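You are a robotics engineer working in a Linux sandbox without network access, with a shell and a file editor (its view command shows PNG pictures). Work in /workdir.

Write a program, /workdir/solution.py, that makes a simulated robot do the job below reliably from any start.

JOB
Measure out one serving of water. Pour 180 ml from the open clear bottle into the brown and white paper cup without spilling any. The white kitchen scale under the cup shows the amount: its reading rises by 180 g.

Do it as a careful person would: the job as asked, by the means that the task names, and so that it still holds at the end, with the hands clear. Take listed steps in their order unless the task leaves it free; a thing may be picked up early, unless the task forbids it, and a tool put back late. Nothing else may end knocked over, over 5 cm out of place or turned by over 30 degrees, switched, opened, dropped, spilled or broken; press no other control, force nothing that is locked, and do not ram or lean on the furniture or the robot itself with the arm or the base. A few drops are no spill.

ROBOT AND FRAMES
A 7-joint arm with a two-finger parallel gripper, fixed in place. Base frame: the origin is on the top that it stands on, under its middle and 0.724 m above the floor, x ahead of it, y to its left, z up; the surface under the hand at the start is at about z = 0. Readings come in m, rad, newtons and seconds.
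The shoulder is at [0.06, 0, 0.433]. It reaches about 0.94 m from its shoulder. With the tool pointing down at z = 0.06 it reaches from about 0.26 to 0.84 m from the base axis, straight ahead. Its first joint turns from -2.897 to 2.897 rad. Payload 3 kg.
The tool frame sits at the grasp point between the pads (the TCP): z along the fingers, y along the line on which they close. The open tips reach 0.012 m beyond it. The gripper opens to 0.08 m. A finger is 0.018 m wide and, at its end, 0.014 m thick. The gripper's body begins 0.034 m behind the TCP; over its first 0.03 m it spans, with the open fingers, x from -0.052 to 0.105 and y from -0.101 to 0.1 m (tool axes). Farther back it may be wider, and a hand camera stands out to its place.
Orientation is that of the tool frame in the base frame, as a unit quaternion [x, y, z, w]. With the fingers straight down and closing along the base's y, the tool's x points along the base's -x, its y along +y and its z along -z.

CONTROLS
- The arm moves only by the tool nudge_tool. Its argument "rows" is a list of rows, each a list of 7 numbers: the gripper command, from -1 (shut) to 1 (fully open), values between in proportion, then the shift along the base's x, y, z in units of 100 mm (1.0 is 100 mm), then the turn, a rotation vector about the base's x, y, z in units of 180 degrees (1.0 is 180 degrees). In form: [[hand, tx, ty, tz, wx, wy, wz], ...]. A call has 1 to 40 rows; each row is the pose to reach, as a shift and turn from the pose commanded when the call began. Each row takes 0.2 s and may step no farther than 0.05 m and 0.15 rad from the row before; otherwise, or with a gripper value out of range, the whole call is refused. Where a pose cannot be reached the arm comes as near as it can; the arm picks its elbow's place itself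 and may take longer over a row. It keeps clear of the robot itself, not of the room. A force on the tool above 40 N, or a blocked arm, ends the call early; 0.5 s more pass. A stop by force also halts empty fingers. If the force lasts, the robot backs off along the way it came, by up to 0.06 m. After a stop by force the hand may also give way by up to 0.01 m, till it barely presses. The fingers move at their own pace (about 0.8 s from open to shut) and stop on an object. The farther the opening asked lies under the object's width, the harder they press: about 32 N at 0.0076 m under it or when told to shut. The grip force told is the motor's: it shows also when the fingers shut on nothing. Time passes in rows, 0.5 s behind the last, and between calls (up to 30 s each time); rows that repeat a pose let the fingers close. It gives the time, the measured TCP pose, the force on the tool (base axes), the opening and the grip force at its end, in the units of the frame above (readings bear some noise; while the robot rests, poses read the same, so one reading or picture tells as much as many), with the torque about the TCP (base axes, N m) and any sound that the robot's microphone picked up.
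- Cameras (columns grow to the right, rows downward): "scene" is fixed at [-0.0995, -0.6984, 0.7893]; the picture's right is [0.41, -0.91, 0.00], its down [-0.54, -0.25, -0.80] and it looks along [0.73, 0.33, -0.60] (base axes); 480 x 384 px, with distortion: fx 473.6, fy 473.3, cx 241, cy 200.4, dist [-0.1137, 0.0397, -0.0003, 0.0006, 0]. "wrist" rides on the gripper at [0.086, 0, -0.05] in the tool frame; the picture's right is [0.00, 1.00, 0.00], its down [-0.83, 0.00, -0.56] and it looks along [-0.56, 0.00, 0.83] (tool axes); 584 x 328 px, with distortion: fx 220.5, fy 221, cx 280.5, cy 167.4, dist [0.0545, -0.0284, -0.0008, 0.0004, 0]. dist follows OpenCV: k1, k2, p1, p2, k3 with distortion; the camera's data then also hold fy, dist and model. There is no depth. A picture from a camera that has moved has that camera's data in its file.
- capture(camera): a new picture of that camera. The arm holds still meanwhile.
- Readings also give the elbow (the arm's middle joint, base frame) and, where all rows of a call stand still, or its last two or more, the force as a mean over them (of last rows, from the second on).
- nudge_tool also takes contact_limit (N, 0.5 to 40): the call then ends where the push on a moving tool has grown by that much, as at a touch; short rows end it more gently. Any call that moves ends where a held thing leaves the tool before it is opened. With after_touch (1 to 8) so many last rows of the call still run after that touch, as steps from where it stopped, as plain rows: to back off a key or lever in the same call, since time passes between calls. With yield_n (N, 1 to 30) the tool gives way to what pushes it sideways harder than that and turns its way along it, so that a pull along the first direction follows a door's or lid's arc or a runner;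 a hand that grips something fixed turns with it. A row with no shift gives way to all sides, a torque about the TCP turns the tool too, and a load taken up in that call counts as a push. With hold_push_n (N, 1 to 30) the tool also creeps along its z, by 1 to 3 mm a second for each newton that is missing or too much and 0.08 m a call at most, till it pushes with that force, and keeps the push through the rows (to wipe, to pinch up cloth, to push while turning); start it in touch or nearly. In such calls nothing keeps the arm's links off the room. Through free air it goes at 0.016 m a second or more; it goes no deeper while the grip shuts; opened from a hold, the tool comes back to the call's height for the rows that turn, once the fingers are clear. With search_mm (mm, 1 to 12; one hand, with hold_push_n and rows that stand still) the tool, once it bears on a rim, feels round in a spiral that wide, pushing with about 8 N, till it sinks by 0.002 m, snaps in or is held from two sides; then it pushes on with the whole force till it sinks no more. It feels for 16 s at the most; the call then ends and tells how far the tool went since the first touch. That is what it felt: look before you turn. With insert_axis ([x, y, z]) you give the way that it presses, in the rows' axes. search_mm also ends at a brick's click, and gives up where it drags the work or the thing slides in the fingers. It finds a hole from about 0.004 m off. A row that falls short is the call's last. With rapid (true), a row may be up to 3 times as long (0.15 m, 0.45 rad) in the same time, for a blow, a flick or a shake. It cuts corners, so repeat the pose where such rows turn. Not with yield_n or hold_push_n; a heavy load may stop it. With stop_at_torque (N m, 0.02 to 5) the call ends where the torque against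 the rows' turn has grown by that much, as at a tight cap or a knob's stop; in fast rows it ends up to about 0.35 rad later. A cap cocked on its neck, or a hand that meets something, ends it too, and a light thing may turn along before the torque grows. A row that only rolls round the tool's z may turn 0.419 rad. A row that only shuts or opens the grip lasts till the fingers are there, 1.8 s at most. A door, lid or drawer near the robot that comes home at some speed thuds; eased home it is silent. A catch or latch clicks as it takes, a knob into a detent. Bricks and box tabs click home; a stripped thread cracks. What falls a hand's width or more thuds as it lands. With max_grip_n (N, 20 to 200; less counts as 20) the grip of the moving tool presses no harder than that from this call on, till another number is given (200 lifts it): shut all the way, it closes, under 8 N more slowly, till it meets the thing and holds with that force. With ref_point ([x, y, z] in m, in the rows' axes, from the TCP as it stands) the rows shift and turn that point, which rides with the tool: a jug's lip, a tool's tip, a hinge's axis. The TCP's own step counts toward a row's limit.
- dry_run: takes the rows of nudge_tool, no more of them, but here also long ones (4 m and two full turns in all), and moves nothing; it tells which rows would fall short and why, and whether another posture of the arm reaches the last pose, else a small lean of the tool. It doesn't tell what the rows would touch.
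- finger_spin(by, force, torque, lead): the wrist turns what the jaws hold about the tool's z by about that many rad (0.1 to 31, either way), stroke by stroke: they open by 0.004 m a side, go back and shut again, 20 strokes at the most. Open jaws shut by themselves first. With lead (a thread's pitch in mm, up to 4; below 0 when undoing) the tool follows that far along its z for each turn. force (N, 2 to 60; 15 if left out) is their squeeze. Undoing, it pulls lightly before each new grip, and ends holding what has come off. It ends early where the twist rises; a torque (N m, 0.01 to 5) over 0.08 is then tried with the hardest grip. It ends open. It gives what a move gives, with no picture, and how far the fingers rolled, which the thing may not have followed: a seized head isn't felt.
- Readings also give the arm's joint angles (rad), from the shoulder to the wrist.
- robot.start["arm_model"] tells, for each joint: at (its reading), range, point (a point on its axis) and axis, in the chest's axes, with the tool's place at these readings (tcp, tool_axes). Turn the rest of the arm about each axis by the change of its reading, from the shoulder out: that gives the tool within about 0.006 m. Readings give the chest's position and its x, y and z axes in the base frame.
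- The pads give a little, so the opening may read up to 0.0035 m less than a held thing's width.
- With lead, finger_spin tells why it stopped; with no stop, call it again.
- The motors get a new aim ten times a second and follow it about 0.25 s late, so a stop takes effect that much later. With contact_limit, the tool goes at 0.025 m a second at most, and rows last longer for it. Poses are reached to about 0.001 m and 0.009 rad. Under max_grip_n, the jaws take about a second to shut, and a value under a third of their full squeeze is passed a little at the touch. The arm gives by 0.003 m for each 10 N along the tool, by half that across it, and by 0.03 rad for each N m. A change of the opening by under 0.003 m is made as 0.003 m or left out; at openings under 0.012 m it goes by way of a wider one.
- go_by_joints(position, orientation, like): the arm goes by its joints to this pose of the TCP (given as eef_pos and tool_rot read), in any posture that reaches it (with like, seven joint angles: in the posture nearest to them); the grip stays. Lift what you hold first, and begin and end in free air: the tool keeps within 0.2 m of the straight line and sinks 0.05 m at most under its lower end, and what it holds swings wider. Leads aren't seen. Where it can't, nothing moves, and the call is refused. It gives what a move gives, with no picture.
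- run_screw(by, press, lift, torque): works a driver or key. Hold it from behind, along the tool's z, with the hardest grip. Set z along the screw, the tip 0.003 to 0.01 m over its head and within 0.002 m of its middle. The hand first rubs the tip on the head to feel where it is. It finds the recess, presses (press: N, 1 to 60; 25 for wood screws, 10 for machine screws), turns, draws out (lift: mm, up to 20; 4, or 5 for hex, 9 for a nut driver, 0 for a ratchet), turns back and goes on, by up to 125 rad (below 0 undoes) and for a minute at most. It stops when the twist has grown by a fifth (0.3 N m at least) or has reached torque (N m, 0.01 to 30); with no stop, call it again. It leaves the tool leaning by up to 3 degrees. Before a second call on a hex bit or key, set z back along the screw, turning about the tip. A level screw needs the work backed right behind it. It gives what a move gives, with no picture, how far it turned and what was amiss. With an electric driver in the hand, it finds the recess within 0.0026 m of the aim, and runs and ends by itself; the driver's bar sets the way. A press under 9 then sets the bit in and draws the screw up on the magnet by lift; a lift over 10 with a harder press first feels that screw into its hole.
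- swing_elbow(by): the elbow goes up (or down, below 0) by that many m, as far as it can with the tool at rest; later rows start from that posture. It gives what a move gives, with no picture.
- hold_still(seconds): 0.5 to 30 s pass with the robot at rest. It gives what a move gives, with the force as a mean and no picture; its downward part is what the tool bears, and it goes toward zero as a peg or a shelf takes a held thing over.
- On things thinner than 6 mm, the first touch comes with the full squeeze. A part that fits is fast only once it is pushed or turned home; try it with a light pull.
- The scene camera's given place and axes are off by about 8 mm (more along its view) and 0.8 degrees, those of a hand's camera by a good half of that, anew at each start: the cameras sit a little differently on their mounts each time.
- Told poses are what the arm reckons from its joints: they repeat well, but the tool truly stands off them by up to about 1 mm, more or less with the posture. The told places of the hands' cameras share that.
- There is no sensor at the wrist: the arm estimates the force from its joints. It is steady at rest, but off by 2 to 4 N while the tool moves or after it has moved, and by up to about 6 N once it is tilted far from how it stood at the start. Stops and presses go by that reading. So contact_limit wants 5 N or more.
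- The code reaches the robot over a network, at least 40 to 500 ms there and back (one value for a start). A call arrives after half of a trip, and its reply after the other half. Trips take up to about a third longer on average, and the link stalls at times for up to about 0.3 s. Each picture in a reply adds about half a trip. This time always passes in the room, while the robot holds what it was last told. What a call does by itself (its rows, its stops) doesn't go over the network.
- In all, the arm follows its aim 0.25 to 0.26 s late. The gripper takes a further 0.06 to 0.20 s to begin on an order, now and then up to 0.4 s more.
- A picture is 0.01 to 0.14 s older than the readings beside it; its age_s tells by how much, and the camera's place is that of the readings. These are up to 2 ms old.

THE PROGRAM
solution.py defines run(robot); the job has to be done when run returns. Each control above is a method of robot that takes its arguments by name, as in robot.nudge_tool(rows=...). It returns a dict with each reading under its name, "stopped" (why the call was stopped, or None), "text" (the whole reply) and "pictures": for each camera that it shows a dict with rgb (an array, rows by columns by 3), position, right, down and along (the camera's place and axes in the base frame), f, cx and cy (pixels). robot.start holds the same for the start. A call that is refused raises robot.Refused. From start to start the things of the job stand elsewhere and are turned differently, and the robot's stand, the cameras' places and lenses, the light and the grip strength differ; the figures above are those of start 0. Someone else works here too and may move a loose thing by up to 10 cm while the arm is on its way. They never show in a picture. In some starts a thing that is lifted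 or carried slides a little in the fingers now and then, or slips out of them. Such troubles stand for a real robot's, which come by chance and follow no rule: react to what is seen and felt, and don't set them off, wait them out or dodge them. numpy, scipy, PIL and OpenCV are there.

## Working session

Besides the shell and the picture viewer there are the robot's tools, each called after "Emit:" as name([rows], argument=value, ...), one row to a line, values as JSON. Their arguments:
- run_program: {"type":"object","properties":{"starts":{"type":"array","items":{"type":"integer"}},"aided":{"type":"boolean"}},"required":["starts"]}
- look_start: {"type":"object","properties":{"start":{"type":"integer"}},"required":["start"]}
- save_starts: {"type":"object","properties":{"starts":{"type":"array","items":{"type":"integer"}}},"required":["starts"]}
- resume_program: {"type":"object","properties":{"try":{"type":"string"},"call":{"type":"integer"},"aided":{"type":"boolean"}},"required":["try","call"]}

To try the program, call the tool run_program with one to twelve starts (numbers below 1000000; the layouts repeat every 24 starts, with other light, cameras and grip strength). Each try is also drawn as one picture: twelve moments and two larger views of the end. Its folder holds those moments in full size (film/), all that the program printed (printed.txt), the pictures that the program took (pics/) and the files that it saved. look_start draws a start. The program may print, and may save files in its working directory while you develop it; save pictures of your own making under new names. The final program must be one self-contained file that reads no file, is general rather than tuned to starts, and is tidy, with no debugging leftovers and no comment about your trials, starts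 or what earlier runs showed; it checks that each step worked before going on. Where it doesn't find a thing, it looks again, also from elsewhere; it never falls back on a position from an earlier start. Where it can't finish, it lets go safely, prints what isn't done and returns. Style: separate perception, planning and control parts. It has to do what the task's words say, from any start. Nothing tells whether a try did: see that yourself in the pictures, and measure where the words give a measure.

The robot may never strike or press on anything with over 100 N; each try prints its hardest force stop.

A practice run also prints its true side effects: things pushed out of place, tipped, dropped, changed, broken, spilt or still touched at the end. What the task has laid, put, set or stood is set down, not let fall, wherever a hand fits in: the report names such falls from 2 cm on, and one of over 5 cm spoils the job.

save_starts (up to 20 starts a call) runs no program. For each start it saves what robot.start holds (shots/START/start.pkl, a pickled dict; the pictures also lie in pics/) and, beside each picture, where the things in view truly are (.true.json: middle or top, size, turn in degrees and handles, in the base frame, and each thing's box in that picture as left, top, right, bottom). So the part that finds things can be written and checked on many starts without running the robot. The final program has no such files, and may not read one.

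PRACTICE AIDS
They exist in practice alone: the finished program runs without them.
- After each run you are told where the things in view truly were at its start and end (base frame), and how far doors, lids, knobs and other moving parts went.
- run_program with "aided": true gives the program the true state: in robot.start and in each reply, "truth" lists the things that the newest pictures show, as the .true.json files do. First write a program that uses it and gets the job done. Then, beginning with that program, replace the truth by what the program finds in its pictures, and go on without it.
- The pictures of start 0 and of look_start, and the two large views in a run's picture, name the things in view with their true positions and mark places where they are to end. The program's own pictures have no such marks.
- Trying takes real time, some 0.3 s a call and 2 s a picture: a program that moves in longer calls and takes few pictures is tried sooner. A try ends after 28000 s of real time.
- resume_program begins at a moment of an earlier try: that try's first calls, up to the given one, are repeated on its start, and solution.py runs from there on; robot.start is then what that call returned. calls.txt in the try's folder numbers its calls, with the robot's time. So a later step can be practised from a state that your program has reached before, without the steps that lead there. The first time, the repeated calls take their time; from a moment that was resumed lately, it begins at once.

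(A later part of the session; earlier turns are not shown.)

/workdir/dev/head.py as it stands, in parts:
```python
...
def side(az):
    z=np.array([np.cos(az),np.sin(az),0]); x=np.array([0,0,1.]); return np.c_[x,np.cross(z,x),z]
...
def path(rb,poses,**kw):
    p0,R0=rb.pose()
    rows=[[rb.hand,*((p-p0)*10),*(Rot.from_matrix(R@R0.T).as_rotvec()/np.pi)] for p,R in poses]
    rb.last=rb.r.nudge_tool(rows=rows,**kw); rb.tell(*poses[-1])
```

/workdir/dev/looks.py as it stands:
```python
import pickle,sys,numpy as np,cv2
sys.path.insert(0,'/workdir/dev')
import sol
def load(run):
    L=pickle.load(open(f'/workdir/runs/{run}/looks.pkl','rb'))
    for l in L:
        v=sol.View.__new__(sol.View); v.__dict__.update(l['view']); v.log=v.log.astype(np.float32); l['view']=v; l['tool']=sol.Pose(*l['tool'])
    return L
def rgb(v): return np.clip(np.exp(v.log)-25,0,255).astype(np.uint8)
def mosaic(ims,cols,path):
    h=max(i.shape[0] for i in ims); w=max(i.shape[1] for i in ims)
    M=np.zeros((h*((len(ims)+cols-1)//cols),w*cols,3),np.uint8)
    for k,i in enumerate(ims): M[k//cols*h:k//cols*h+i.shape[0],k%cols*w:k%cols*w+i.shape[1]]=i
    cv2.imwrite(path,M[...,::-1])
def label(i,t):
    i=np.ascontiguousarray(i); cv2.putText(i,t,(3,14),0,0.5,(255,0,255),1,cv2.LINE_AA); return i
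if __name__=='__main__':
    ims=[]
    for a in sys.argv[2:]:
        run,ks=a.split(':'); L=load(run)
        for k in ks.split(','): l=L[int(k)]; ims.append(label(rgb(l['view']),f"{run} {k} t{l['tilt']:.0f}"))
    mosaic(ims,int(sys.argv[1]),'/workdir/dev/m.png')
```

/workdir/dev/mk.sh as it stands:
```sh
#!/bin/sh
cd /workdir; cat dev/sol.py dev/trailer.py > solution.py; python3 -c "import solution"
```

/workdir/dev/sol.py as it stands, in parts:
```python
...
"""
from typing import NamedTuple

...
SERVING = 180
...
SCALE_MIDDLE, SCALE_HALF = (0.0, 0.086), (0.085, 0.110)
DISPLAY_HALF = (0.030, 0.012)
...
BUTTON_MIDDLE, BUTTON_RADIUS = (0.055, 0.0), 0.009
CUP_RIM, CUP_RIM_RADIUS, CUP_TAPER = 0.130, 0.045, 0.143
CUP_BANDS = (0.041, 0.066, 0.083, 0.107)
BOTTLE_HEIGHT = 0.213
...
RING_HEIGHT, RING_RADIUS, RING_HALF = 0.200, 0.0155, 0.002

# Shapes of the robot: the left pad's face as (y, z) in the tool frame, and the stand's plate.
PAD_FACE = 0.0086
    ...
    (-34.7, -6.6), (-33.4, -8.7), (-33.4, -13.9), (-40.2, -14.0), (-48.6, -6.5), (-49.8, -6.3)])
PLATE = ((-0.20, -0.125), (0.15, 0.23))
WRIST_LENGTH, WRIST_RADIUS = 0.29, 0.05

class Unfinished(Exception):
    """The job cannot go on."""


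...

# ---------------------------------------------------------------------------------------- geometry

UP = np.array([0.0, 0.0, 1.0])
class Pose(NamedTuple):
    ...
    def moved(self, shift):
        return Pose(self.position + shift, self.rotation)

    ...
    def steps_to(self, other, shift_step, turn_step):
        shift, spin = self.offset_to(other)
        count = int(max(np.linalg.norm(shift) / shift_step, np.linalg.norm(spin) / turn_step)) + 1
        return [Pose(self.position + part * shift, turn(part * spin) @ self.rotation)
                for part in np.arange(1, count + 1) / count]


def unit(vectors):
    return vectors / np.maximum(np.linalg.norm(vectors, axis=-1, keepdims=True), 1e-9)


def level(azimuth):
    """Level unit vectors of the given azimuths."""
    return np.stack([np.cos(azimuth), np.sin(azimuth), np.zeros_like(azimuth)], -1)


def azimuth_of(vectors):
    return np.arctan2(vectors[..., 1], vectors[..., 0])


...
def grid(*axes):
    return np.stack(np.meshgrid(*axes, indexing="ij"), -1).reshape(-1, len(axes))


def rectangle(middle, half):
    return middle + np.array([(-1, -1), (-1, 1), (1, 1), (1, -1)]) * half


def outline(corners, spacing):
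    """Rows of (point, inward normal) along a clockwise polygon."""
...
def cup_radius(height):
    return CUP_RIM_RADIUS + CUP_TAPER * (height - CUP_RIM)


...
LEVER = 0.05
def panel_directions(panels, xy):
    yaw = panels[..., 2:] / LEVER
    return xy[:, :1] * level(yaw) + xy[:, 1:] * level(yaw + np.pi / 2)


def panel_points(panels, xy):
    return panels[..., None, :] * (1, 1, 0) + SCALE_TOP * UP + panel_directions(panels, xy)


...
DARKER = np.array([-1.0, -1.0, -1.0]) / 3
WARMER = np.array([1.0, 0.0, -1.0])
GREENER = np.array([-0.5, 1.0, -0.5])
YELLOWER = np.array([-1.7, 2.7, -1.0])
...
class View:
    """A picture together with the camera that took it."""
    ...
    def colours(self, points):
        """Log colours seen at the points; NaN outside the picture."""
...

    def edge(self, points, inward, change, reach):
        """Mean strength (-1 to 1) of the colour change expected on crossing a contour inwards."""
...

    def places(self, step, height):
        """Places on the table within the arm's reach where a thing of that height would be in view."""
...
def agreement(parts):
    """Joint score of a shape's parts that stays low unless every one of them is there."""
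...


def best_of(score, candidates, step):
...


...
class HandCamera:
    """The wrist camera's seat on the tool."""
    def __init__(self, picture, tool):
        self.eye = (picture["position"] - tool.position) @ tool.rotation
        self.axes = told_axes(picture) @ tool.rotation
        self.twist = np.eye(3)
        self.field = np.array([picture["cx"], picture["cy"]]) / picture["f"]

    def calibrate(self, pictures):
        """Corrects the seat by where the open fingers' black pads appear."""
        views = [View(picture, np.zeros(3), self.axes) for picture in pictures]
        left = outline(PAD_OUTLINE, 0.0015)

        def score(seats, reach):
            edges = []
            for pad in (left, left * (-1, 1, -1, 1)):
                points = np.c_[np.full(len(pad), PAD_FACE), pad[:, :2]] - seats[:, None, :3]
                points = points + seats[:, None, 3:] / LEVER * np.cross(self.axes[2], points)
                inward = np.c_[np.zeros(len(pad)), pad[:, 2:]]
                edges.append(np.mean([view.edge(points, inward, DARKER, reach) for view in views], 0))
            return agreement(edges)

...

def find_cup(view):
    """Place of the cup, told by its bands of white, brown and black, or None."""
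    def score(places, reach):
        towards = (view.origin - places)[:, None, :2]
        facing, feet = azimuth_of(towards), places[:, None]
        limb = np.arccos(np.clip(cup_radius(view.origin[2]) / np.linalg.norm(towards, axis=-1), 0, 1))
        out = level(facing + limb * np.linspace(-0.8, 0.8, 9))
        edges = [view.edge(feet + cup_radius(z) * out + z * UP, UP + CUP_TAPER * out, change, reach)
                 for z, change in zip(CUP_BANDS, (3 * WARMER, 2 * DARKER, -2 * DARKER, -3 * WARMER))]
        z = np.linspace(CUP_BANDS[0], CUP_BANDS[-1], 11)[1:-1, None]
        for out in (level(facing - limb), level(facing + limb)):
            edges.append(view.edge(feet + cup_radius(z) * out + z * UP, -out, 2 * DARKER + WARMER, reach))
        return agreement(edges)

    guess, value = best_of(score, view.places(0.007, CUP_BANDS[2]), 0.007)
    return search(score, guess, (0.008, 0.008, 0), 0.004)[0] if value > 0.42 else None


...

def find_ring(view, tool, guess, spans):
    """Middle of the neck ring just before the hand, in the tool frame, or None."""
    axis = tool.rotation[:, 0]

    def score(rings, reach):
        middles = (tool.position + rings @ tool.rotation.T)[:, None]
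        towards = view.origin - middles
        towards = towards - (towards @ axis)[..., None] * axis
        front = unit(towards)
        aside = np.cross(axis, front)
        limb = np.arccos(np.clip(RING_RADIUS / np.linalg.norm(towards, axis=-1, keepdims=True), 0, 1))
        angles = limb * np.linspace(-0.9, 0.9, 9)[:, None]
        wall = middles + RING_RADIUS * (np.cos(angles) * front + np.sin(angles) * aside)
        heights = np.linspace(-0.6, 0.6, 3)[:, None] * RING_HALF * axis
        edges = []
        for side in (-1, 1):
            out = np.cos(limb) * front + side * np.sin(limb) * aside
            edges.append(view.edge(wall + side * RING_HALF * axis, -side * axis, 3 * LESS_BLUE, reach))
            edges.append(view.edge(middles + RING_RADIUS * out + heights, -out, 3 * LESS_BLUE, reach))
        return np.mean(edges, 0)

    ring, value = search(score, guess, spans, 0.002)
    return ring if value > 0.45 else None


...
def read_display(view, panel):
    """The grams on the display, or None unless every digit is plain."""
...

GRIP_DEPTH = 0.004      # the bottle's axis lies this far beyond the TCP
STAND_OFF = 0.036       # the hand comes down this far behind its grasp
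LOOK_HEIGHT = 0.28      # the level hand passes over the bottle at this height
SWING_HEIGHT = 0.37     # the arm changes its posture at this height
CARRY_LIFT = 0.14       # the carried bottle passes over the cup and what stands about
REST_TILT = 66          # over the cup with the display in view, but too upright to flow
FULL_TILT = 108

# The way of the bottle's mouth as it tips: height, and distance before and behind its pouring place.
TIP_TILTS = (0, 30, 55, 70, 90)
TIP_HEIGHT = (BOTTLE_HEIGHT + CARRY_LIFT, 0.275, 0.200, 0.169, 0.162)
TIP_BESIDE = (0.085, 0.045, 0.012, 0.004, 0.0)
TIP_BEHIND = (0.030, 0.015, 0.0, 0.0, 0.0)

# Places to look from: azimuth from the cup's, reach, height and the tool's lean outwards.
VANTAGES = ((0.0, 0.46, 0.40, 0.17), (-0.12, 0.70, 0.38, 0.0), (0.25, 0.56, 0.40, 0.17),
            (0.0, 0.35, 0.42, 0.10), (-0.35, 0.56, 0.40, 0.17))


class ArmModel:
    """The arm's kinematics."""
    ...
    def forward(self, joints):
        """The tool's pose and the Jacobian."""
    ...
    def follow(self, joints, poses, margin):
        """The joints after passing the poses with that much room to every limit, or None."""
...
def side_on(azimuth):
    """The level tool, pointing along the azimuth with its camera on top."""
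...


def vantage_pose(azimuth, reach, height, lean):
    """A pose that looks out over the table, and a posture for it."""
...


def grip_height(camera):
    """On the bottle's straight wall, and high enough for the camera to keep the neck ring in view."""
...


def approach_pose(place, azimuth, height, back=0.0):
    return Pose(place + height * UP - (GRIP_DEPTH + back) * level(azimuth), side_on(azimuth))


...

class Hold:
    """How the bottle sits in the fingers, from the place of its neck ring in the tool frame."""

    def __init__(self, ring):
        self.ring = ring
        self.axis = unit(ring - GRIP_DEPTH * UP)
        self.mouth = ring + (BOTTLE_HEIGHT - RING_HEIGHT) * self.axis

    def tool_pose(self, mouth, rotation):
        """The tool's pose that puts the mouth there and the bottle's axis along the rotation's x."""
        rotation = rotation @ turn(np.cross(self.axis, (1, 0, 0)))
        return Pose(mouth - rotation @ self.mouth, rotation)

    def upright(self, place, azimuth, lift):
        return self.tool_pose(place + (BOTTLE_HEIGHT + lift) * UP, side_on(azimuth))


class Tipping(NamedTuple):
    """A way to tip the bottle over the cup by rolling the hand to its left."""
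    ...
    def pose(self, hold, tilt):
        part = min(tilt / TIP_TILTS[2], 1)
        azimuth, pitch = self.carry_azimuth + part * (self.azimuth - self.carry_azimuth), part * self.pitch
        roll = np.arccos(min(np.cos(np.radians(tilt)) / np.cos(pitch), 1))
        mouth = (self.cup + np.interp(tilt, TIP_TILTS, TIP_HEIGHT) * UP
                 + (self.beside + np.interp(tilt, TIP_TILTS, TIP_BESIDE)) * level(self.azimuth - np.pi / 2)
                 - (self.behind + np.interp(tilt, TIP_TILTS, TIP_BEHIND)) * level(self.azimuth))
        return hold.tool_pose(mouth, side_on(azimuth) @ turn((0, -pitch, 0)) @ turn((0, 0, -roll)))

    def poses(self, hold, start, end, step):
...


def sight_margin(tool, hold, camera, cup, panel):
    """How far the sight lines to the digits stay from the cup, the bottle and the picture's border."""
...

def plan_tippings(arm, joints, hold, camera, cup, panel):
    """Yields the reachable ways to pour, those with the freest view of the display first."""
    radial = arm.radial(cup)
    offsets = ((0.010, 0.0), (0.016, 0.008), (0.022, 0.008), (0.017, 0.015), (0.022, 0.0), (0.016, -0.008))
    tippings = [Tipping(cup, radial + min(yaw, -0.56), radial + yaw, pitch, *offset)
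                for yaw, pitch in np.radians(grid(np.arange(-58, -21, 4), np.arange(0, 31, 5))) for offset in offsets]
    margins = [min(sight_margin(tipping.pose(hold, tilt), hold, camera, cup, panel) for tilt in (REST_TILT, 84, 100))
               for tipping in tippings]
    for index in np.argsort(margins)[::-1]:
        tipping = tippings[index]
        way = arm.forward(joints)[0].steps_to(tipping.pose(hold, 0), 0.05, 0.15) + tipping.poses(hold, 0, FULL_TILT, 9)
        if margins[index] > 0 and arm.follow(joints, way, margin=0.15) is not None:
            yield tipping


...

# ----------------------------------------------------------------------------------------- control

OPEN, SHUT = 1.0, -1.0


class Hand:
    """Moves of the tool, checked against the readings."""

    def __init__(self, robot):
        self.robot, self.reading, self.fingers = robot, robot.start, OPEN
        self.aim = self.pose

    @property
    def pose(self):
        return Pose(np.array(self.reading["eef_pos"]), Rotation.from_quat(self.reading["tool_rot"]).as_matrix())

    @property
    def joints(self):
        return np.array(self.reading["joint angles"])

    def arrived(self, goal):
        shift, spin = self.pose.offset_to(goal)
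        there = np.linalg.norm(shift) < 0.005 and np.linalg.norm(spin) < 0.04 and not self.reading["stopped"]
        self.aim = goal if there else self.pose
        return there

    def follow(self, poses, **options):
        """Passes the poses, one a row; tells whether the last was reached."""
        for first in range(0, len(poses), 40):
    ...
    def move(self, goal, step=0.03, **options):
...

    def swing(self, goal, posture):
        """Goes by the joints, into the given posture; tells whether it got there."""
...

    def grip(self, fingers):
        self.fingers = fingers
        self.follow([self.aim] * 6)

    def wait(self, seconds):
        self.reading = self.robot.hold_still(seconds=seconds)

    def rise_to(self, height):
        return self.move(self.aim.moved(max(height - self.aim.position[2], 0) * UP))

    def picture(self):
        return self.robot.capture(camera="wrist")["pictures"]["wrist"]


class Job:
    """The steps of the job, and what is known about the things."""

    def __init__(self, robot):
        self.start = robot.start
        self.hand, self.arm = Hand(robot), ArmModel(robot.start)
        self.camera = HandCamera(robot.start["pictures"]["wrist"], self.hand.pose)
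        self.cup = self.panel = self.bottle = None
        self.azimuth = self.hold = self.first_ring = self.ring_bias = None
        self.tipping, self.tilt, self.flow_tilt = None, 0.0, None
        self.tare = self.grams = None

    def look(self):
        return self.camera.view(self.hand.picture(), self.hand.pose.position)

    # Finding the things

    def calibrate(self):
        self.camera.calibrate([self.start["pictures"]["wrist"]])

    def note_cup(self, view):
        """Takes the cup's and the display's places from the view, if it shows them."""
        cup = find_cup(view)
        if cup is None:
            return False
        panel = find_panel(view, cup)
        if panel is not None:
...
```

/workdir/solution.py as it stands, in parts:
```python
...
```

```bash
cd /workdir && cp dev/sol.py dev/sol_v1.py && python3 - <<'EOF'
s=open('dev/sol.py').read()
def rep(a,b):
    global s
    assert s.count(a)==1,(s.count(a),a)
    s=s.replace(a,b)
def between(a,b,new):
    global s
    i=s.index(a); j=s.index(b,i) if b else len(s)
    s=s[:i]+new+s[j:]

between('class Unfinished','# ---------------------------------------------------------------------------------------- geometry','''class Setback(Exception):
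    """A step has failed, but may work once the bottle is put down and all is looked at afresh."""


class Unfinished(Exception):
    """The job cannot go on."""


''')

between('def find_cup(view)','def find_ring(','''def cup_facing(view, places):
    """Azimuth from the cups to the camera, and the angle from there to their limbs."""
    towards = (view.origin - places)[:, None, :2]
    limb = np.arccos(np.clip(cup_radius(view.origin[2]) / np.linalg.norm(towards, axis=-1), 0, 1))
    return azimuth_of(towards), limb


def band_edges(view, places, out, reach):
    """Scores of the borders between the cup's bands: white, brown, black, brown, white."""
    return [view.edge(places[:, None] + cup_radius(z) * out + z * UP, UP + CUP_TAPER * out, change, reach)
            for z, change in zip(CUP_BANDS, (3 * WARMER, 2 * DARKER, -2 * DARKER, -3 * WARMER))]


def find_cup(view):
    """Place of the cup, told by its bands and its sides, or None."""
    def score(places, reach):
        facing, limb = cup_facing(view, places)
        z = np.linspace(CUP_BANDS[0], CUP_BANDS[-1], 11)[1:-1, None]
        sides = [view.edge(places[:, None] + cup_radius(z) * out + z * UP, -out, 2 * DARKER + WARMER, reach)
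                 for out in (level(facing - limb), level(facing + limb))]
        return agreement(sides + band_edges(view, places, level(facing + limb * np.linspace(-0.8, 0.8, 9)), reach))

    guess, value = best_of(score, view.places(0.007, CUP_BANDS[2]), 0.007)
    return search(score, guess, (0.008, 0.008, 0), 0.004)[0] if value > 0.42 else None


def track_cup(view, guess):
    """Place of the cup just under the camera, told near a guess by its bands and its rim, or None."""
    def score(places, reach):
        facing, limb = cup_facing(view, places)
        out = level(facing + limb * np.linspace(-0.8, 0.8, 9))
        rim = view.edge(places[:, None] + CUP_MOUTH_RADIUS * out + CUP_RIM * UP, -out, 3 * DARKER, max(reach, 0.0015))
        return agreement([rim] + band_edges(view, places, out, 0.004))

    cup, value = search(score, guess, (0.024, 0.024, 0), 0.003, finest=1e-3)
    return cup if value > 0.24 else None


def panel_edge(view, panels, contour, change, reach):
    return view.edge(panel_points(panels, contour[:, :2]), panel_directions(panels, contour[:, 2:]), change, reach)


def frame_edges(view, panels, reach):
    """Scores of the display's frame, inside which it is darker and greener."""
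    frame = outline(rectangle(0, DISPLAY_HALF), 0.006)
    return [panel_edge(view, panels, frame, change, reach) for change in (4 * DARKER, 15 * GREENER)]


def track_panel(view, guess):
    """The display's likeliest pose near a guess."""
    return search(lambda panels, reach: np.mean(frame_edges(view, panels, reach), 0),
                  guess, (0.012, 0.012, 0.003), 0.003)[0]


def find_panel(view, cup):
    """The display's pose, told by its frame, the dark button and the white scale under the cup, or None."""
    rim = level(np.linspace(0, 2 * np.pi, 12, endpoint=False))[:, :2]
    button = np.c_[BUTTON_MIDDLE + BUTTON_RADIUS * rim, -rim]
    border = outline(rectangle(SCALE_MIDDLE, SCALE_HALF), 0.04)

    def score(panels, reach):
        return agreement(frame_edges(view, panels, reach) + [panel_edge(view, panels, button, 3 * DARKER, reach),
                                                             panel_edge(view, panels, border, -3 * WARMER, 2 * reach)])

    across, along, yaw = grid(np.arange(-0.07, 0.071, 0.005), np.arange(0.04, 0.19, 0.005),
                              np.arange(-np.pi, np.pi, 0.1)).T
    panels = cup - across[:, None] * level(yaw) - along[:, None] * level(yaw + np.pi / 2) + LEVER * yaw[:, None] * UP
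    guess, value = best_of(score, panels, 0.005)
    return search(score, guess, (0.006, 0.006, 0.006), 0.003, finest=1e-3)[0] if value > 0.31 else None


def find_bottle(view, near=None):
    """Place of the upright bottle, told from above by the thin yellow arc of its neck ring, or None."""
    def score(places, _):
        out = level(azimuth_of(view.origin - places)[:, None] + np.linspace(-1.7, 1.7, 12))
        on, inside, outside = (view.colours(places[:, None] + RING_HEIGHT * UP + part * RING_RADIUS * out)
                               for part in (0.97, 0.45, 1.5))
        ridge = np.min([(on - beside) @ hue for beside in (inside, outside) for hue in (YELLOWER, WARMER)], 0)
        return agreement(np.nan_to_num(np.tanh(6 * ridge)).reshape(-1, 3, 4).mean(2).T)

    if near is None:
        guess, span = best_of(score, view.places(0.003, RING_HEIGHT), 0.003)[0], 0.003
    else:
        guess, span = near, 0.02
    place, value = search(score, guess, (span, span, 0), 0.001, finest=0.002)
    return place if value > 0.24 else None


''')
rep('CUP_RIM, CUP_RIM_RADIUS, CUP_TAPER = 0.130, 0.045, 0.143','CUP_RIM, CUP_RIM_RADIUS, CUP_MOUTH_RADIUS, CUP_TAPER = 0.130, 0.045, 0.042, 0.143')

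between('GRIP_DEPTH = 0.004','# Places to look from','''GRIP_DEPTH = 0.004      # the bottle's axis lies this far beyond the TCP
STAND_OFF = 0.036       # the hand comes down this far behind its grasp
LOOK_HEIGHT = 0.28      # the level hand passes over the bottle at this height
SWING_HEIGHT = 0.37     # the arm changes its posture at this height,
SWING_REACH = 0.62      # and at least this far out
CARRY_LIFT = 0.14       # the carried bottle passes over the cup and what stands about
SIGHT_TILTS = (28, 42)  # the camera sees the cup beside the bottle
REST_TILT = 66          # over the cup with the display in view, but too upright to flow
FULL_TILT = 108
GRAMS_PER_DEGREE = 18   # what the nearly level bottle gives for each degree more
FLOW_LAG = 1.0          # seconds that it takes about that

# The way of the bottle's mouth as it tips: height, and distance beside and behind its pouring place.
TIP_TILTS = (0, 28, 42, 55, 70, 90)
TIP_HEIGHT = (BOTTLE_HEIGHT + CARRY_LIFT, 0.345, 0.255, 0.200, 0.169, 0.162)
TIP_BESIDE = (0.090, 0.060, 0.020, 0.012, 0.004, 0.0)
TIP_BEHIND = (0.100, 0.100, 0.020, 0.0, 0.0, 0.0)

''')

between('def approach_pose(','class Hold:','''class Approach(NamedTuple):
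    """A way to take the standing bottle from the side."""
    place: np.ndarray
    azimuth: float
    height: float

    def pose(self, height, back):
        return Pose(self.place + height * UP - (GRIP_DEPTH + back) * level(self.azimuth), side_on(self.azimuth))

    @property
    def grasp(self):
        return self.pose(self.height, 0.0)

    @property
    def behind(self):
        return self.pose(self.height, STAND_OFF)

    @property
    def above(self):
        return self.pose(LOOK_HEIGHT, STAND_OFF)

    @property
    def entry(self):
        outwards = max(SWING_REACH - np.linalg.norm(self.place), 0) * unit(self.place)
        return self.pose(SWING_HEIGHT, STAND_OFF).moved(outwards)

    def is_clear(self, cup):
        """Whether the wrist keeps off the robot's stand, and the hand off the cup."""
        wrist = self.place[:2] - np.linspace(0.1, WRIST_LENGTH, 8)[:, None] * level(self.azimuth)[:2]
        cup = ((cup - self.place) @ side_on(self.azimuth))[1:]
        return (np.linalg.norm(wrist - np.clip(wrist, *PLATE), axis=1).min() > WRIST_RADIUS + 0.025
                and np.linalg.norm(cup - np.clip(cup, *HAND_BODY)) > CUP_RIM_RADIUS + 0.01)


def plan_approach(arm, place, height, cup, blocked):
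    """A way to the bottle along none of the blocked azimuths, and the posture at its entry."""
    radial = arm.radial(place)
    for azimuth in radial + np.radians((-15, -20, -10, -25, -30, -35, -40, -50, -60, 0, -70, 10)):
        approach = Approach(place, azimuth, height)
        if approach.is_clear(cup) and all(abs(np.sin(azimuth - other)) > 0.15 for other in blocked):
            way = ([approach.grasp] + approach.behind.steps_to(approach.above, 0.05, 1)
                   + approach.above.steps_to(approach.entry, 0.05, 1))
            posture = arm.follow(np.array([radial + 0.8, 1.0, -0.5, 2.3, -2.5, 1.5, 0.5]), way, margin=0.1)
            if posture is not None:
                return approach, posture
    raise Unfinished("the hand has no way to the bottle")


''')
rep('''PLATE = ((-0.20''','''HAND_BODY = ((-0.10, -0.17), (0.10, -0.038))
PLATE = ((-0.20''')
rep("# Shapes of the robot: the left pad's face as (y, z) in the tool frame, and the stand's plate.",
    "# Shapes of the robot: the left pad's face and the hand's body as (y, z) of the tool, and the stand's plate.")
rep('''        self.ring = ring
        self.axis = unit(ring - GRIP_DEPTH * UP)
        self.mouth = ring + (BOTTLE_HEIGHT - RING_HEIGHT) * self.axis''','''        self.ring = ring * (1, 0, 1)  # the flat pads keep it midway between them
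        self.axis = unit(self.ring - GRIP_DEPTH * UP)
        self.mouth = self.ring + (BOTTLE_HEIGHT - RING_HEIGHT) * self.axis''')
rep('''    def upright(self, place, azimuth, lift):
        return self.tool_pose(place + (BOTTLE_HEIGHT + lift) * UP, side_on(azimuth))''','''    def upright(self, approach, lift):
        """The tool's pose with the bottle that high over the place where it was taken."""
        return self.tool_pose(approach.place + (BOTTLE_HEIGHT + lift) * UP, side_on(approach.azimuth))''')
rep('part = min(tilt / TIP_TILTS[2], 1)','part = min(tilt / TIP_TILTS[3], 1)')
rep('''* level(self.azimuth - np.pi / 2)
                 - (self.behind + np.interp(tilt, TIP_TILTS, TIP_BEHIND)) * level(self.azimuth))''','''* level(azimuth - np.pi / 2)
                 - (self.behind + np.interp(tilt, TIP_TILTS, TIP_BEHIND)) * level(azimuth))''')

between('def plan_tippings(','# ----------------------------------------------------------------------------------------- control','''def plan_tipping(arm, joints, hold, camera, cup, panel, failed):
    """The reachable way to pour with the freest view of the display, unlike those that have failed."""
    radial = arm.radial(cup)
    offsets = ((0.010, 0.0), (0.016, 0.008), (0.022, 0.008), (0.017, 0.015), (0.022, 0.0), (0.016, -0.008))
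    tippings = [Tipping(cup, radial + min(yaw, -0.56), radial + yaw, pitch, *offset)
                for yaw, pitch in np.radians(grid(np.arange(-58, -21, 4), np.arange(0, 31, 5))) for offset in offsets
                if all(np.hypot(radial + yaw - other.azimuth, pitch - other.pitch) > 0.1 for other in failed)]
    margins = [min(sight_margin(tipping.pose(hold, tilt), hold, camera, cup, panel) for tilt in (REST_TILT, 84, 100))
               for tipping in tippings]
    for index in np.argsort(margins)[::-1]:
        tipping = tippings[index]
        way = arm.forward(joints)[0].steps_to(tipping.pose(hold, 0), 0.05, 0.15) + tipping.poses(hold, 0, FULL_TILT, 7)
        if margins[index] > 0 and arm.follow(joints, way, margin=0.15) is not None:
            return tipping
    raise Setback("there is no way to pour with the display in view")


def seeking_step(left):
    """Change of tilt before the flow has begun: too small to overshoot the grams left to pour."""
    return np.clip(left / (4 * GRAMS_PER_DEGREE), 0.15, 1.5)


def pouring_step(left, rate, period):
    """Change of tilt that steers the flow (g/s) to one that suits the grams left to pour."""
    wanted = np.clip(left / (3 + period), 1.0, 8.0)
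    return min((wanted * period + (wanted - rate) * FLOW_LAG) / GRAMS_PER_DEGREE, 1.5)


''')

between('    def grip(self, fingers):',None,'''    def grip(self, fingers):
        self.fingers = fingers
        self.follow([self.aim] * 6)

    def release(self):
        """Opens little by little, so that what was held settles between the pads."""
        for fingers in (self.width / FULL_WIDTH * 2 - 1 + np.array([0.12, 0.25]), [OPEN]):
            for opening in fingers:
                self.grip(min(opening, OPEN))

    def wait(self, seconds):
        self.reading = self.robot.hold_still(seconds=seconds)

    def picture(self):
        return self.robot.capture(camera="wrist")["pictures"]["wrist"]


class Job:
    """The steps of the job, and what is known about the things."""

    def __init__(self, robot):
        self.hand, self.arm = Hand(robot), ArmModel(robot.start)
        self.camera = HandCamera(robot.start["pictures"]["wrist"], self.hand.pose)
        scene = robot.start["pictures"]["scene"]
        self.heading = azimuth_of(scene["position"] - scene["along"] * scene["position"][2] / scene["along"][2])
        self.cup = self.panel = self.bottle = None
        self.approach = self.hold = self.ring_bias = None
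        self.tipping, self.tilt, self.flow_tilt = None, 0.0, None
        self.blocked_azimuths, self.failed_tippings = [], []
        self.tare = self.grams = None

    @property
    def left(self):
        """Grams still to pour."""
        return SERVING if self.tare is None else self.tare + SERVING - self.grams

    def do(self):
        for attempt in range(1, ATTEMPTS + 1):
            try:
                self.survey()
                self.pick_up()
                self.bring_to_cup()
                self.serve()
                return
            except Setback as setback:
                print(f"Attempt {attempt}: {setback}.")
            finally:
                self.put_back()
        raise Unfinished("every attempt was cut short")

    def look(self):
        return self.camera.view(self.hand.picture(), self.hand.pose.position)

    # Finding the things

    def survey(self):
        """Looks from one place after another until the cup, the scale and the bottle are found."""
        self.cup = self.panel = self.bottle = None
        if self.hand.aim.position[2] < SWING_HEIGHT - 0.02:
            self.hand.move(self.hand.aim.moved((SWING_HEIGHT - self.hand.aim.position[2]) * UP))
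        for vantage, offset in product(VANTAGES[:3:2], SWEEP):
            self.look_from(self.heading + offset, *vantage[1:])
            if self.cup is not None:
                break
        else:
            raise Unfinished("the cup was not found")
        self.heading = azimuth_of(self.cup)
        for offset, *vantage in VANTAGES * 2:
            if self.panel is not None and self.bottle is not None:
                return
            self.look_from(self.heading + offset, *vantage)
        raise Unfinished("the scale under the cup was not found" if self.panel is None else "no standing bottle was found")

    def look_from(self, *vantage):
        if not self.hand.swing(*vantage_pose(*vantage)):
            return
        view = self.look()
        if self.panel is None:
            cup = find_cup(view)
            if cup is not None:
                self.cup, self.panel = cup, find_panel(view, cup)
        if self.bottle is None:
            self.bottle = find_bottle(view)

    # Taking the bottle and putting it back

    def pick_up(self):
        self.approach, posture = plan_approach(self.arm, self.bottle, grip_height(self.camera), self.cup,
                                               self.blocked_azimuths)
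        self.require_way(self.hand.swing(self.approach.entry, posture) and self.hand.move(self.approach.above))
        self.aim_at(find_bottle(self.look(), near=self.approach.place))
        self.require_way(self.hand.move(self.approach.behind, contact_limit=10))
        self.aim_at(self.standing_bottle(STAND_OFF, 0.014))
        self.require_way(self.hand.move(self.approach.behind, 0.01) and self.hand.move(self.approach.grasp, 0.01))
        self.aim_at(self.standing_bottle(0.0, 0.004))
        self.grasp()
        for lift, step in ((0.015, 0.005), (CARRY_LIFT, 0.015)):
            self.carry(self.hold.upright(self.approach, lift), step)
            self.check_hold(self.look())

    def require_way(self, arrived):
        if not arrived:
            self.blocked_azimuths.append(self.approach.azimuth)
            raise Setback("the hand's way to the bottle is blocked")

    def aim_at(self, place):
        if place is None:
            raise Setback("the bottle is no longer where it was")
        self.approach = self.approach._replace(place=place)

    def expected_ring(self, back=0.0):
        return np.array([RING_HEIGHT - self.approach.height, 0, GRIP_DEPTH + back])

    def standing_bottle(self, back, span):
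        """Place of the bottle if it stands within the span of that far before the fingers, else None."""
        tool = self.hand.pose
        ring = find_ring(self.look(), tool, self.expected_ring(back), (0.006, span, span))
        return None if ring is None else (tool.position + tool.rotation @ ring) * (1, 1, 0)

    def grasp(self):
        self.hand.grip(SHUT)
        ring = find_ring(self.look(), self.hand.pose, self.expected_ring(), (0.006, 0.008, 0.008))
        if ring is None or not 0.054 < self.hand.width < 0.068:
            raise Setback("the fingers did not take the bottle squarely")
        self.hold, self.ring_bias = Hold(self.expected_ring()), ring - self.expected_ring()

    def follow_hold(self, view):
        """Follows the bottle in the fingers by its neck ring; tells whether that was seen."""
        guess = self.hold.ring + self.ring_bias
        ring = find_ring(view, self.hand.pose, guess, (0.004, 0.004, 0.004))
        if ring is None or np.abs(ring - guess).max() > 0.004:
            ring = find_ring(view, self.hand.pose, guess - (0.03, 0, 0), (0.04, 0.008, 0.024))
        if ring is not None and np.linalg.norm((ring - guess)[::2]) > 0.0015:
            self.hold = Hold(ring - self.ring_bias)
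        return ring is not None

    def check_hold(self, view):
        if not (self.hand.holding and self.follow_hold(view)):
            raise Setback("the bottle has slipped")
        if np.linalg.norm((self.hold.ring - self.expected_ring()) * (1, 0, 0.5)) > 0.008:
            raise Setback("the bottle has slid in the fingers")

    def carry(self, goal, step=0.02):
        if not self.hand.move(goal, step):
            raise Setback("the arm stopped on its way with the bottle")

    def put_back(self):
        """Stands the bottle where it was taken, lets go and draws the hand clear."""
        if self.approach is None:
            return
        if self.hold is not None and self.hand.holding:
            self.lower()
        if self.hand.fingers != OPEN:
            self.hand.release()
        if self.hand.aim.position[2] < LOOK_HEIGHT - 0.01:
            self.withdraw()
        self.hand.move(self.approach.entry)
        self.approach, self.hold, self.tilt = None, None, 0.0

    def lower(self):
        if self.tilt > 0:
            self.tip_to(0)
        for lift in (CARRY_LIFT, 0.06, 0.012):
            if not self.hand.holding:
                return
            seen = self.follow_hold(self.look())
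            goal = self.hold.upright(self.approach, lift)
            shift = goal.position - self.hand.aim.position
            if np.linalg.norm(shift[:2]) > 0.03 or (seen and shift[2] < 0):
                self.hand.move(goal, 0.02)
        for _ in range(2):
            goal = self.hold.upright(self.approach, -0.0005)
            if not self.hand.holding or self.hand.move(goal, 0.004, contact_limit=10):
                return

    def withdraw(self):
        """Backs off the bottle, sees whether it stands, and rises over it."""
        tool = self.hand.aim
        ahead = level(azimuth_of(tool.rotation[:, 2]))
        back = np.clip((tool.position - self.approach.behind.position) @ ahead, 0, STAND_OFF)
        self.hand.move(Pose(tool.position - back * ahead, self.approach.behind.rotation), 0.01)
        self.hand.move(self.hand.aim.moved((LOOK_HEIGHT - self.hand.aim.position[2]) * UP))
        self.bottle = find_bottle(self.look(), near=self.approach.place)

    # Pouring

    def tip_to(self, tilt, step=2.5):
        """Tips the bottle along the planned way; tells whether it got there."""
        way = self.tipping.poses(self.hold, self.tilt, tilt, step)
        arrived = self.hand.follow(self.hand.aim.steps_to(way[0], 0.025, 0.08) + way[1:])
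        self.tilt = tilt if arrived else np.degrees(np.arccos(min(UP @ self.hand.pose.rotation @ self.hold.axis, 1)))
        return arrived

    def tip_and_look(self, tilt):
        if not self.tip_to(tilt):
            self.fail_tipping("the arm could not follow the pouring motion")
        view = self.look()
        self.check_hold(view)
        return view

    def fail_tipping(self, reason):
        if self.hand.holding:
            self.failed_tippings.append(self.tipping)
        raise Setback(reason)

    def bring_to_cup(self):
        """Brings the bottle's mouth over the cup, making sure of the cup's place on the way."""
        self.tipping = plan_tipping(self.arm, self.hand.joints, self.hold, self.camera, self.cup, self.panel,
                                    self.failed_tippings)
        self.carry(self.tipping.pose(self.hold, 0))
        for tilt in SIGHT_TILTS:
            cup = track_cup(self.tip_and_look(tilt), self.cup)
            if cup is None:
                raise Setback("the cup is no longer where it was")
            self.cup, self.panel = cup, self.panel + cup - self.cup
            self.tipping = self.tipping._replace(cup=cup)

    def read(self, view, most):
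        """Takes the display's reading if it is plain and has grown by no more than that; tells whether it did."""
        panel = track_panel(view, self.panel)
        grams = read_display(view, panel)
        if grams is None or (self.tare is not None and not -5 <= grams - self.grams <= most):
            return False
        self.panel, self.grams = panel, grams
        if self.tare is None:
            self.tare = grams
        return True

    def weigh(self, tilt):
        """Reads the settled scale with the bottle at that tilt, too upright to flow."""
        self.tip_to(tilt, step=3.5)
        for tilt in (tilt, REST_TILT + 4, REST_TILT - 4):
            self.hand.wait(1.0)
            if self.read(self.tip_and_look(tilt), most=SERVING):
                return
        self.fail_tipping("the display could not be read")

    def flow(self):
        """Tips on under the eye of the display until the serving is about full or the reading is lost."""
        if self.flow_tilt is not None:
            self.tip_to(self.flow_tilt)
        rate = period = None
        while self.tilt < FULL_TILT:
            time, grams = self.hand.reading["time"], self.grams
            step = seeking_step(self.left) if rate is None else pouring_step(self.left, rate, period)
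            view = self.tip_and_look(self.tilt + step)
            period = self.hand.reading["time"] - time
            if not self.read(view, most=30 * period):
                return
            if rate is not None or self.grams > grams:
                rate, self.flow_tilt = max(self.grams - grams, 0) / period, self.tilt - 1
                if self.left <= rate * period:
                    return
        raise Unfinished("the bottle holds too little")

    def serve(self):
        self.weigh(REST_TILT)
        if self.flow_tilt is not None:
            self.flow_tilt -= 3  # the bottle sits differently in a new grasp
        for _ in range(5):
            if self.left <= TOLERANCE:
                return
            self.flow()
            self.weigh(max(self.tilt - 10, REST_TILT))
        if self.left > TOLERANCE:
            self.fail_tipping("the reading was lost again and again")


def run(robot):
    job = Job(robot)
    try:
        job.do()
    except (Unfinished, robot.Refused) as reason:
        print(f"Not done: {reason}.")
    print(f"Poured {SERVING - job.left} g of {SERVING} g.")
    if job.bottle is None:
        print("The bottle was not seen standing at the end.")
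''')
rep('''OPEN, SHUT = 1.0, -1.0
''','''OPEN, SHUT = 1.0, -1.0
FULL_WIDTH = 0.08
ATTEMPTS = 8
TOLERANCE = 2           # grams that may be missing
''')
rep('''    def arrived(self, goal):''','''    @property
    def width(self):
        return self.reading["width"]

    @property
    def holding(self):
        return self.fingers == SHUT and self.width > 0.02

    def arrived(self, goal):''')
rep('''        for fingers in (self.width / FULL_WIDTH * 2 - 1 + np.array([0.12, 0.25]), [OPEN]):
            for opening in fingers:
                self.grip(min(opening, OPEN))''','''        for width in self.width + np.array([0.005, 0.010, FULL_WIDTH]):
            self.grip(min(2 * width / FULL_WIDTH - 1, OPEN))''')
rep('''from typing import NamedTuple''','''from itertools import product
from typing import NamedTuple''')
rep('''(-0.35, 0.56, 0.40, 0.17))
''','''(-0.35, 0.56, 0.40, 0.17))
SWEEP = np.radians((0, -40, 40, -80, 80, -120, 120))
''')
rep('''        self.twist = np.eye(3)
        self.field = np.array([picture["cx"], picture["cy"]]) / picture["f"]

    def calibrate(self, pictures):
        """Corrects the seat by where the open fingers' black pads appear."""
        views = [View(picture, np.zeros(3), self.axes) for picture in pictures]
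''','''        self.twist = np.eye(3)
        self.field = np.array([picture["cx"], picture["cy"]]) / picture["f"]
        self.calibrate(View(picture, np.zeros(3), self.axes))

    def calibrate(self, view):
        """Corrects the seat by where the open fingers' black pads appear."""
''')
rep("edges.append(np.mean([view.edge(points, inward, DARKER, reach) for view in views], 0))","edges.append(view.edge(points, inward, DARKER, reach))")
open('dev/sol.py','w').write(s)
EOF
cat > dev/trailer.py <<'EOF'


# ---- dev logging
import pickle as _pk, time as _tm
_LOG=[]; _T0=_tm.process_time(); _V=[None]
def _log(*a):
    with open('log.txt','a') as f: print(*[np.round(x,4).tolist() if isinstance(x,(np.ndarray,float)) else x for x in a],file=f)
_search=search
def search(*a,**k):
    r=_search(*a,**k); _V[0]=round(float(r[1]),2); return r
def _wrapf(name):
    f=globals()[name]
    def g(*a,**k):
        _V[0]=None
        r=f(*a,**k); _log('   ',name,r if not isinstance(r,tuple) else [np.round(np.hstack(x),3).tolist() if isinstance(x,tuple) else np.round(x,3).tolist() for x in r],'v',_V[0]); return r
    globals()[name]=g
for _n in ('find_cup','track_cup','find_panel','track_panel','find_bottle','find_ring','read_display','plan_approach','plan_tipping'): _wrapf(_n)
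def _wrapm(c,name):
    f=getattr(c,name)
    def g(s,*a,**k):
        r=f(s,*a,**k); R=s.reading
        _log(R['time'],name,r,'p',R['eef_pos'],'q',np.round(R['joint angles'],2),'w',R['width'],'F',R['wrist_force'],R['stopped'] or '', '' if r is not False else R['text'][:600]); return r
    setattr(c,name,g)
_wrapm(Hand,'follow'); _wrapm(Hand,'swing')
_look=Job.look
def _l(s):
    v=_look(s); _LOG.append(dict(view=dict(v.__dict__,log=v.log.astype(np.float16)),tool=tuple(s.hand.pose),tilt=s.tilt,cup=s.cup,panel=s.panel,time=s.hand.reading['time'],ring=None if s.hold is None else s.hold.ring,eye=s.camera.eye,axes=s.camera.axes))
    _log('  look',len(_LOG)-1,'tilt',float(s.tilt),'cpu',round(_tm.process_time()-_T0,1)); return v
Job.look=_l
_run=run
def run(robot):
    try: _run(robot)
    finally: _pk.dump(_LOG,open('looks.pkl','wb'))
EOF
sh dev/mk.sh; python3 -m pyflakes dev/sol.py 2>/dev/null; awk 'length>120' dev/sol.py
```

```text
        raise Unfinished("the scale under the cup was not found" if self.panel is None else "no standing bottle was found")
```

```bash
cd /workdir && python3 - <<'EOF'
s=open('dev/sol.py').read()
def rep(a,b):
    global s
    assert s.count(a)==1,(s.count(a),a)
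    s=s.replace(a,b)
rep('''            return
        if self.hold is not None and self.hand.holding:
            self.lower()''','''            return
        if self.tilt > 0:
            self.tip_to(0)
        if self.hold is not None:
            self.lower()''')
rep('''    def lower(self):
        if self.tilt > 0:
            self.tip_to(0)
''','''    def lower(self):
''')
rep('''        raise Unfinished("the scale under the cup was not found" if self.panel is None else "no standing bottle was found")''',
'''        raise Unfinished("the cup was not found on the scale" if self.panel is None else "no standing bottle was found")''')
open('dev/sol.py','w').write(s)
EOF
sh dev/mk.sh; python3 - <<'EOF'
import sys; sys.path.insert(0,'/workdir/dev')
from looks import *
from sol import *
import time
np.set_printoptions(precision=4,suppress=True,linewidth=200)
for run in ('007_start0','007_start7','007_start5','007_start18'):
    L=load(run)
    for l in (L[0],L[1],L[-1]):
        v=l['view']; t=time.time(); c=find_cup(v); p=None if c is None else find_panel(v,c); b=find_bottle(v); b2=find_bottle(v,near=find_bottle(L[0]['view']))
        print(run,c,None if p is None else p-c,b,b2,round(time.time()-t,1))
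    print('   near',[track_cup(l['view'],l['cup']) for l in L[8:10]],track_panel(L[11]['view'],L[11]['panel']))
EOF
```

```text
007_start0 [ 0.6597 -0.6496  0.    ] [-0.0746 -0.074  -0.0386] [ 0.433 -0.445  0.   ] [ 0.433 -0.445  0.   ] 2.8
007_start0 [ 0.657 -0.645  0.   ] [-0.0739 -0.0725 -0.0386] [ 0.432 -0.443  0.   ] [ 0.432 -0.443  0.   ] 2.2
007_start0 [ 0.658 -0.645  0.   ] [-0.0746 -0.0725 -0.0386] [ 0.432 -0.443  0.   ] [ 0.432 -0.443  0.   ] 2.2
   near [array([ 0.6585, -0.6473,  0.    ]), array([ 0.6585, -0.6465,  0.    ])] [ 0.5852 -0.7205 -0.0391]
007_start7 [0.9742 0.0032 0.    ] [ 0.0011 -0.1044  0.0007] [0.605 0.031 0.   ] [0.605 0.031 0.   ] 2.3
007_start7 [0.979  0.0097 0.    ] [-0.0004 -0.1051  0.0014] [0.604 0.033 0.   ] [0.604 0.033 0.   ] 2.1
007_start7 [0.9799 0.0097 0.    ] [-0.0004 -0.1044  0.0022] [0.604 0.033 0.   ] [0.604 0.033 0.   ] 2.2
   near [None, array([0.9746, 0.0105, 0.    ])] [ 0.9754 -0.0944 -0.0003]
007_start5 [ 0.6522 -0.6471  0.    ] [-0.0731 -0.0733 -0.0386] [ 0.343 -0.369  0.   ] [ 0.343 -0.369  0.   ] 2.3
007_start5 [ 0.6609 -0.6475  0.    ] [-0.0731 -0.074  -0.0386] [ 0.345 -0.369  0.   ] [ 0.345 -0.369  0.   ] 2.2
007_start5 [ 0.6615 -0.647   0.    ] [-0.0739 -0.0748 -0.0378] [ 0.354 -0.371  0.   ] [ 0.354 -0.371  0.   ] 2.2
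   near [None, array([ 0.6594, -0.646 ,  0.    ])] [ 0.5851 -0.7214 -0.0391]
007_start18 [ 0.6496 -0.642   0.    ] [-0.0746 -0.0725 -0.0386] [ 0.514 -0.58   0.   ] [ 0.514 -0.58   0.   ] 2.5
007_start18 None None [ 0.519 -0.582  0.   ] [ 0.519 -0.582  0.   ] 0.7
007_start18 [ 0.6579 -0.6466  0.    ] [-0.0724 -0.074  -0.0386] None [ 0.519 -0.581  0.   ] 2.0
   near [array([ 0.6586, -0.645 ,  0.    ]), array([ 0.6586, -0.6443,  0.    ])] [ 0.5859 -0.7175 -0.0386]
```

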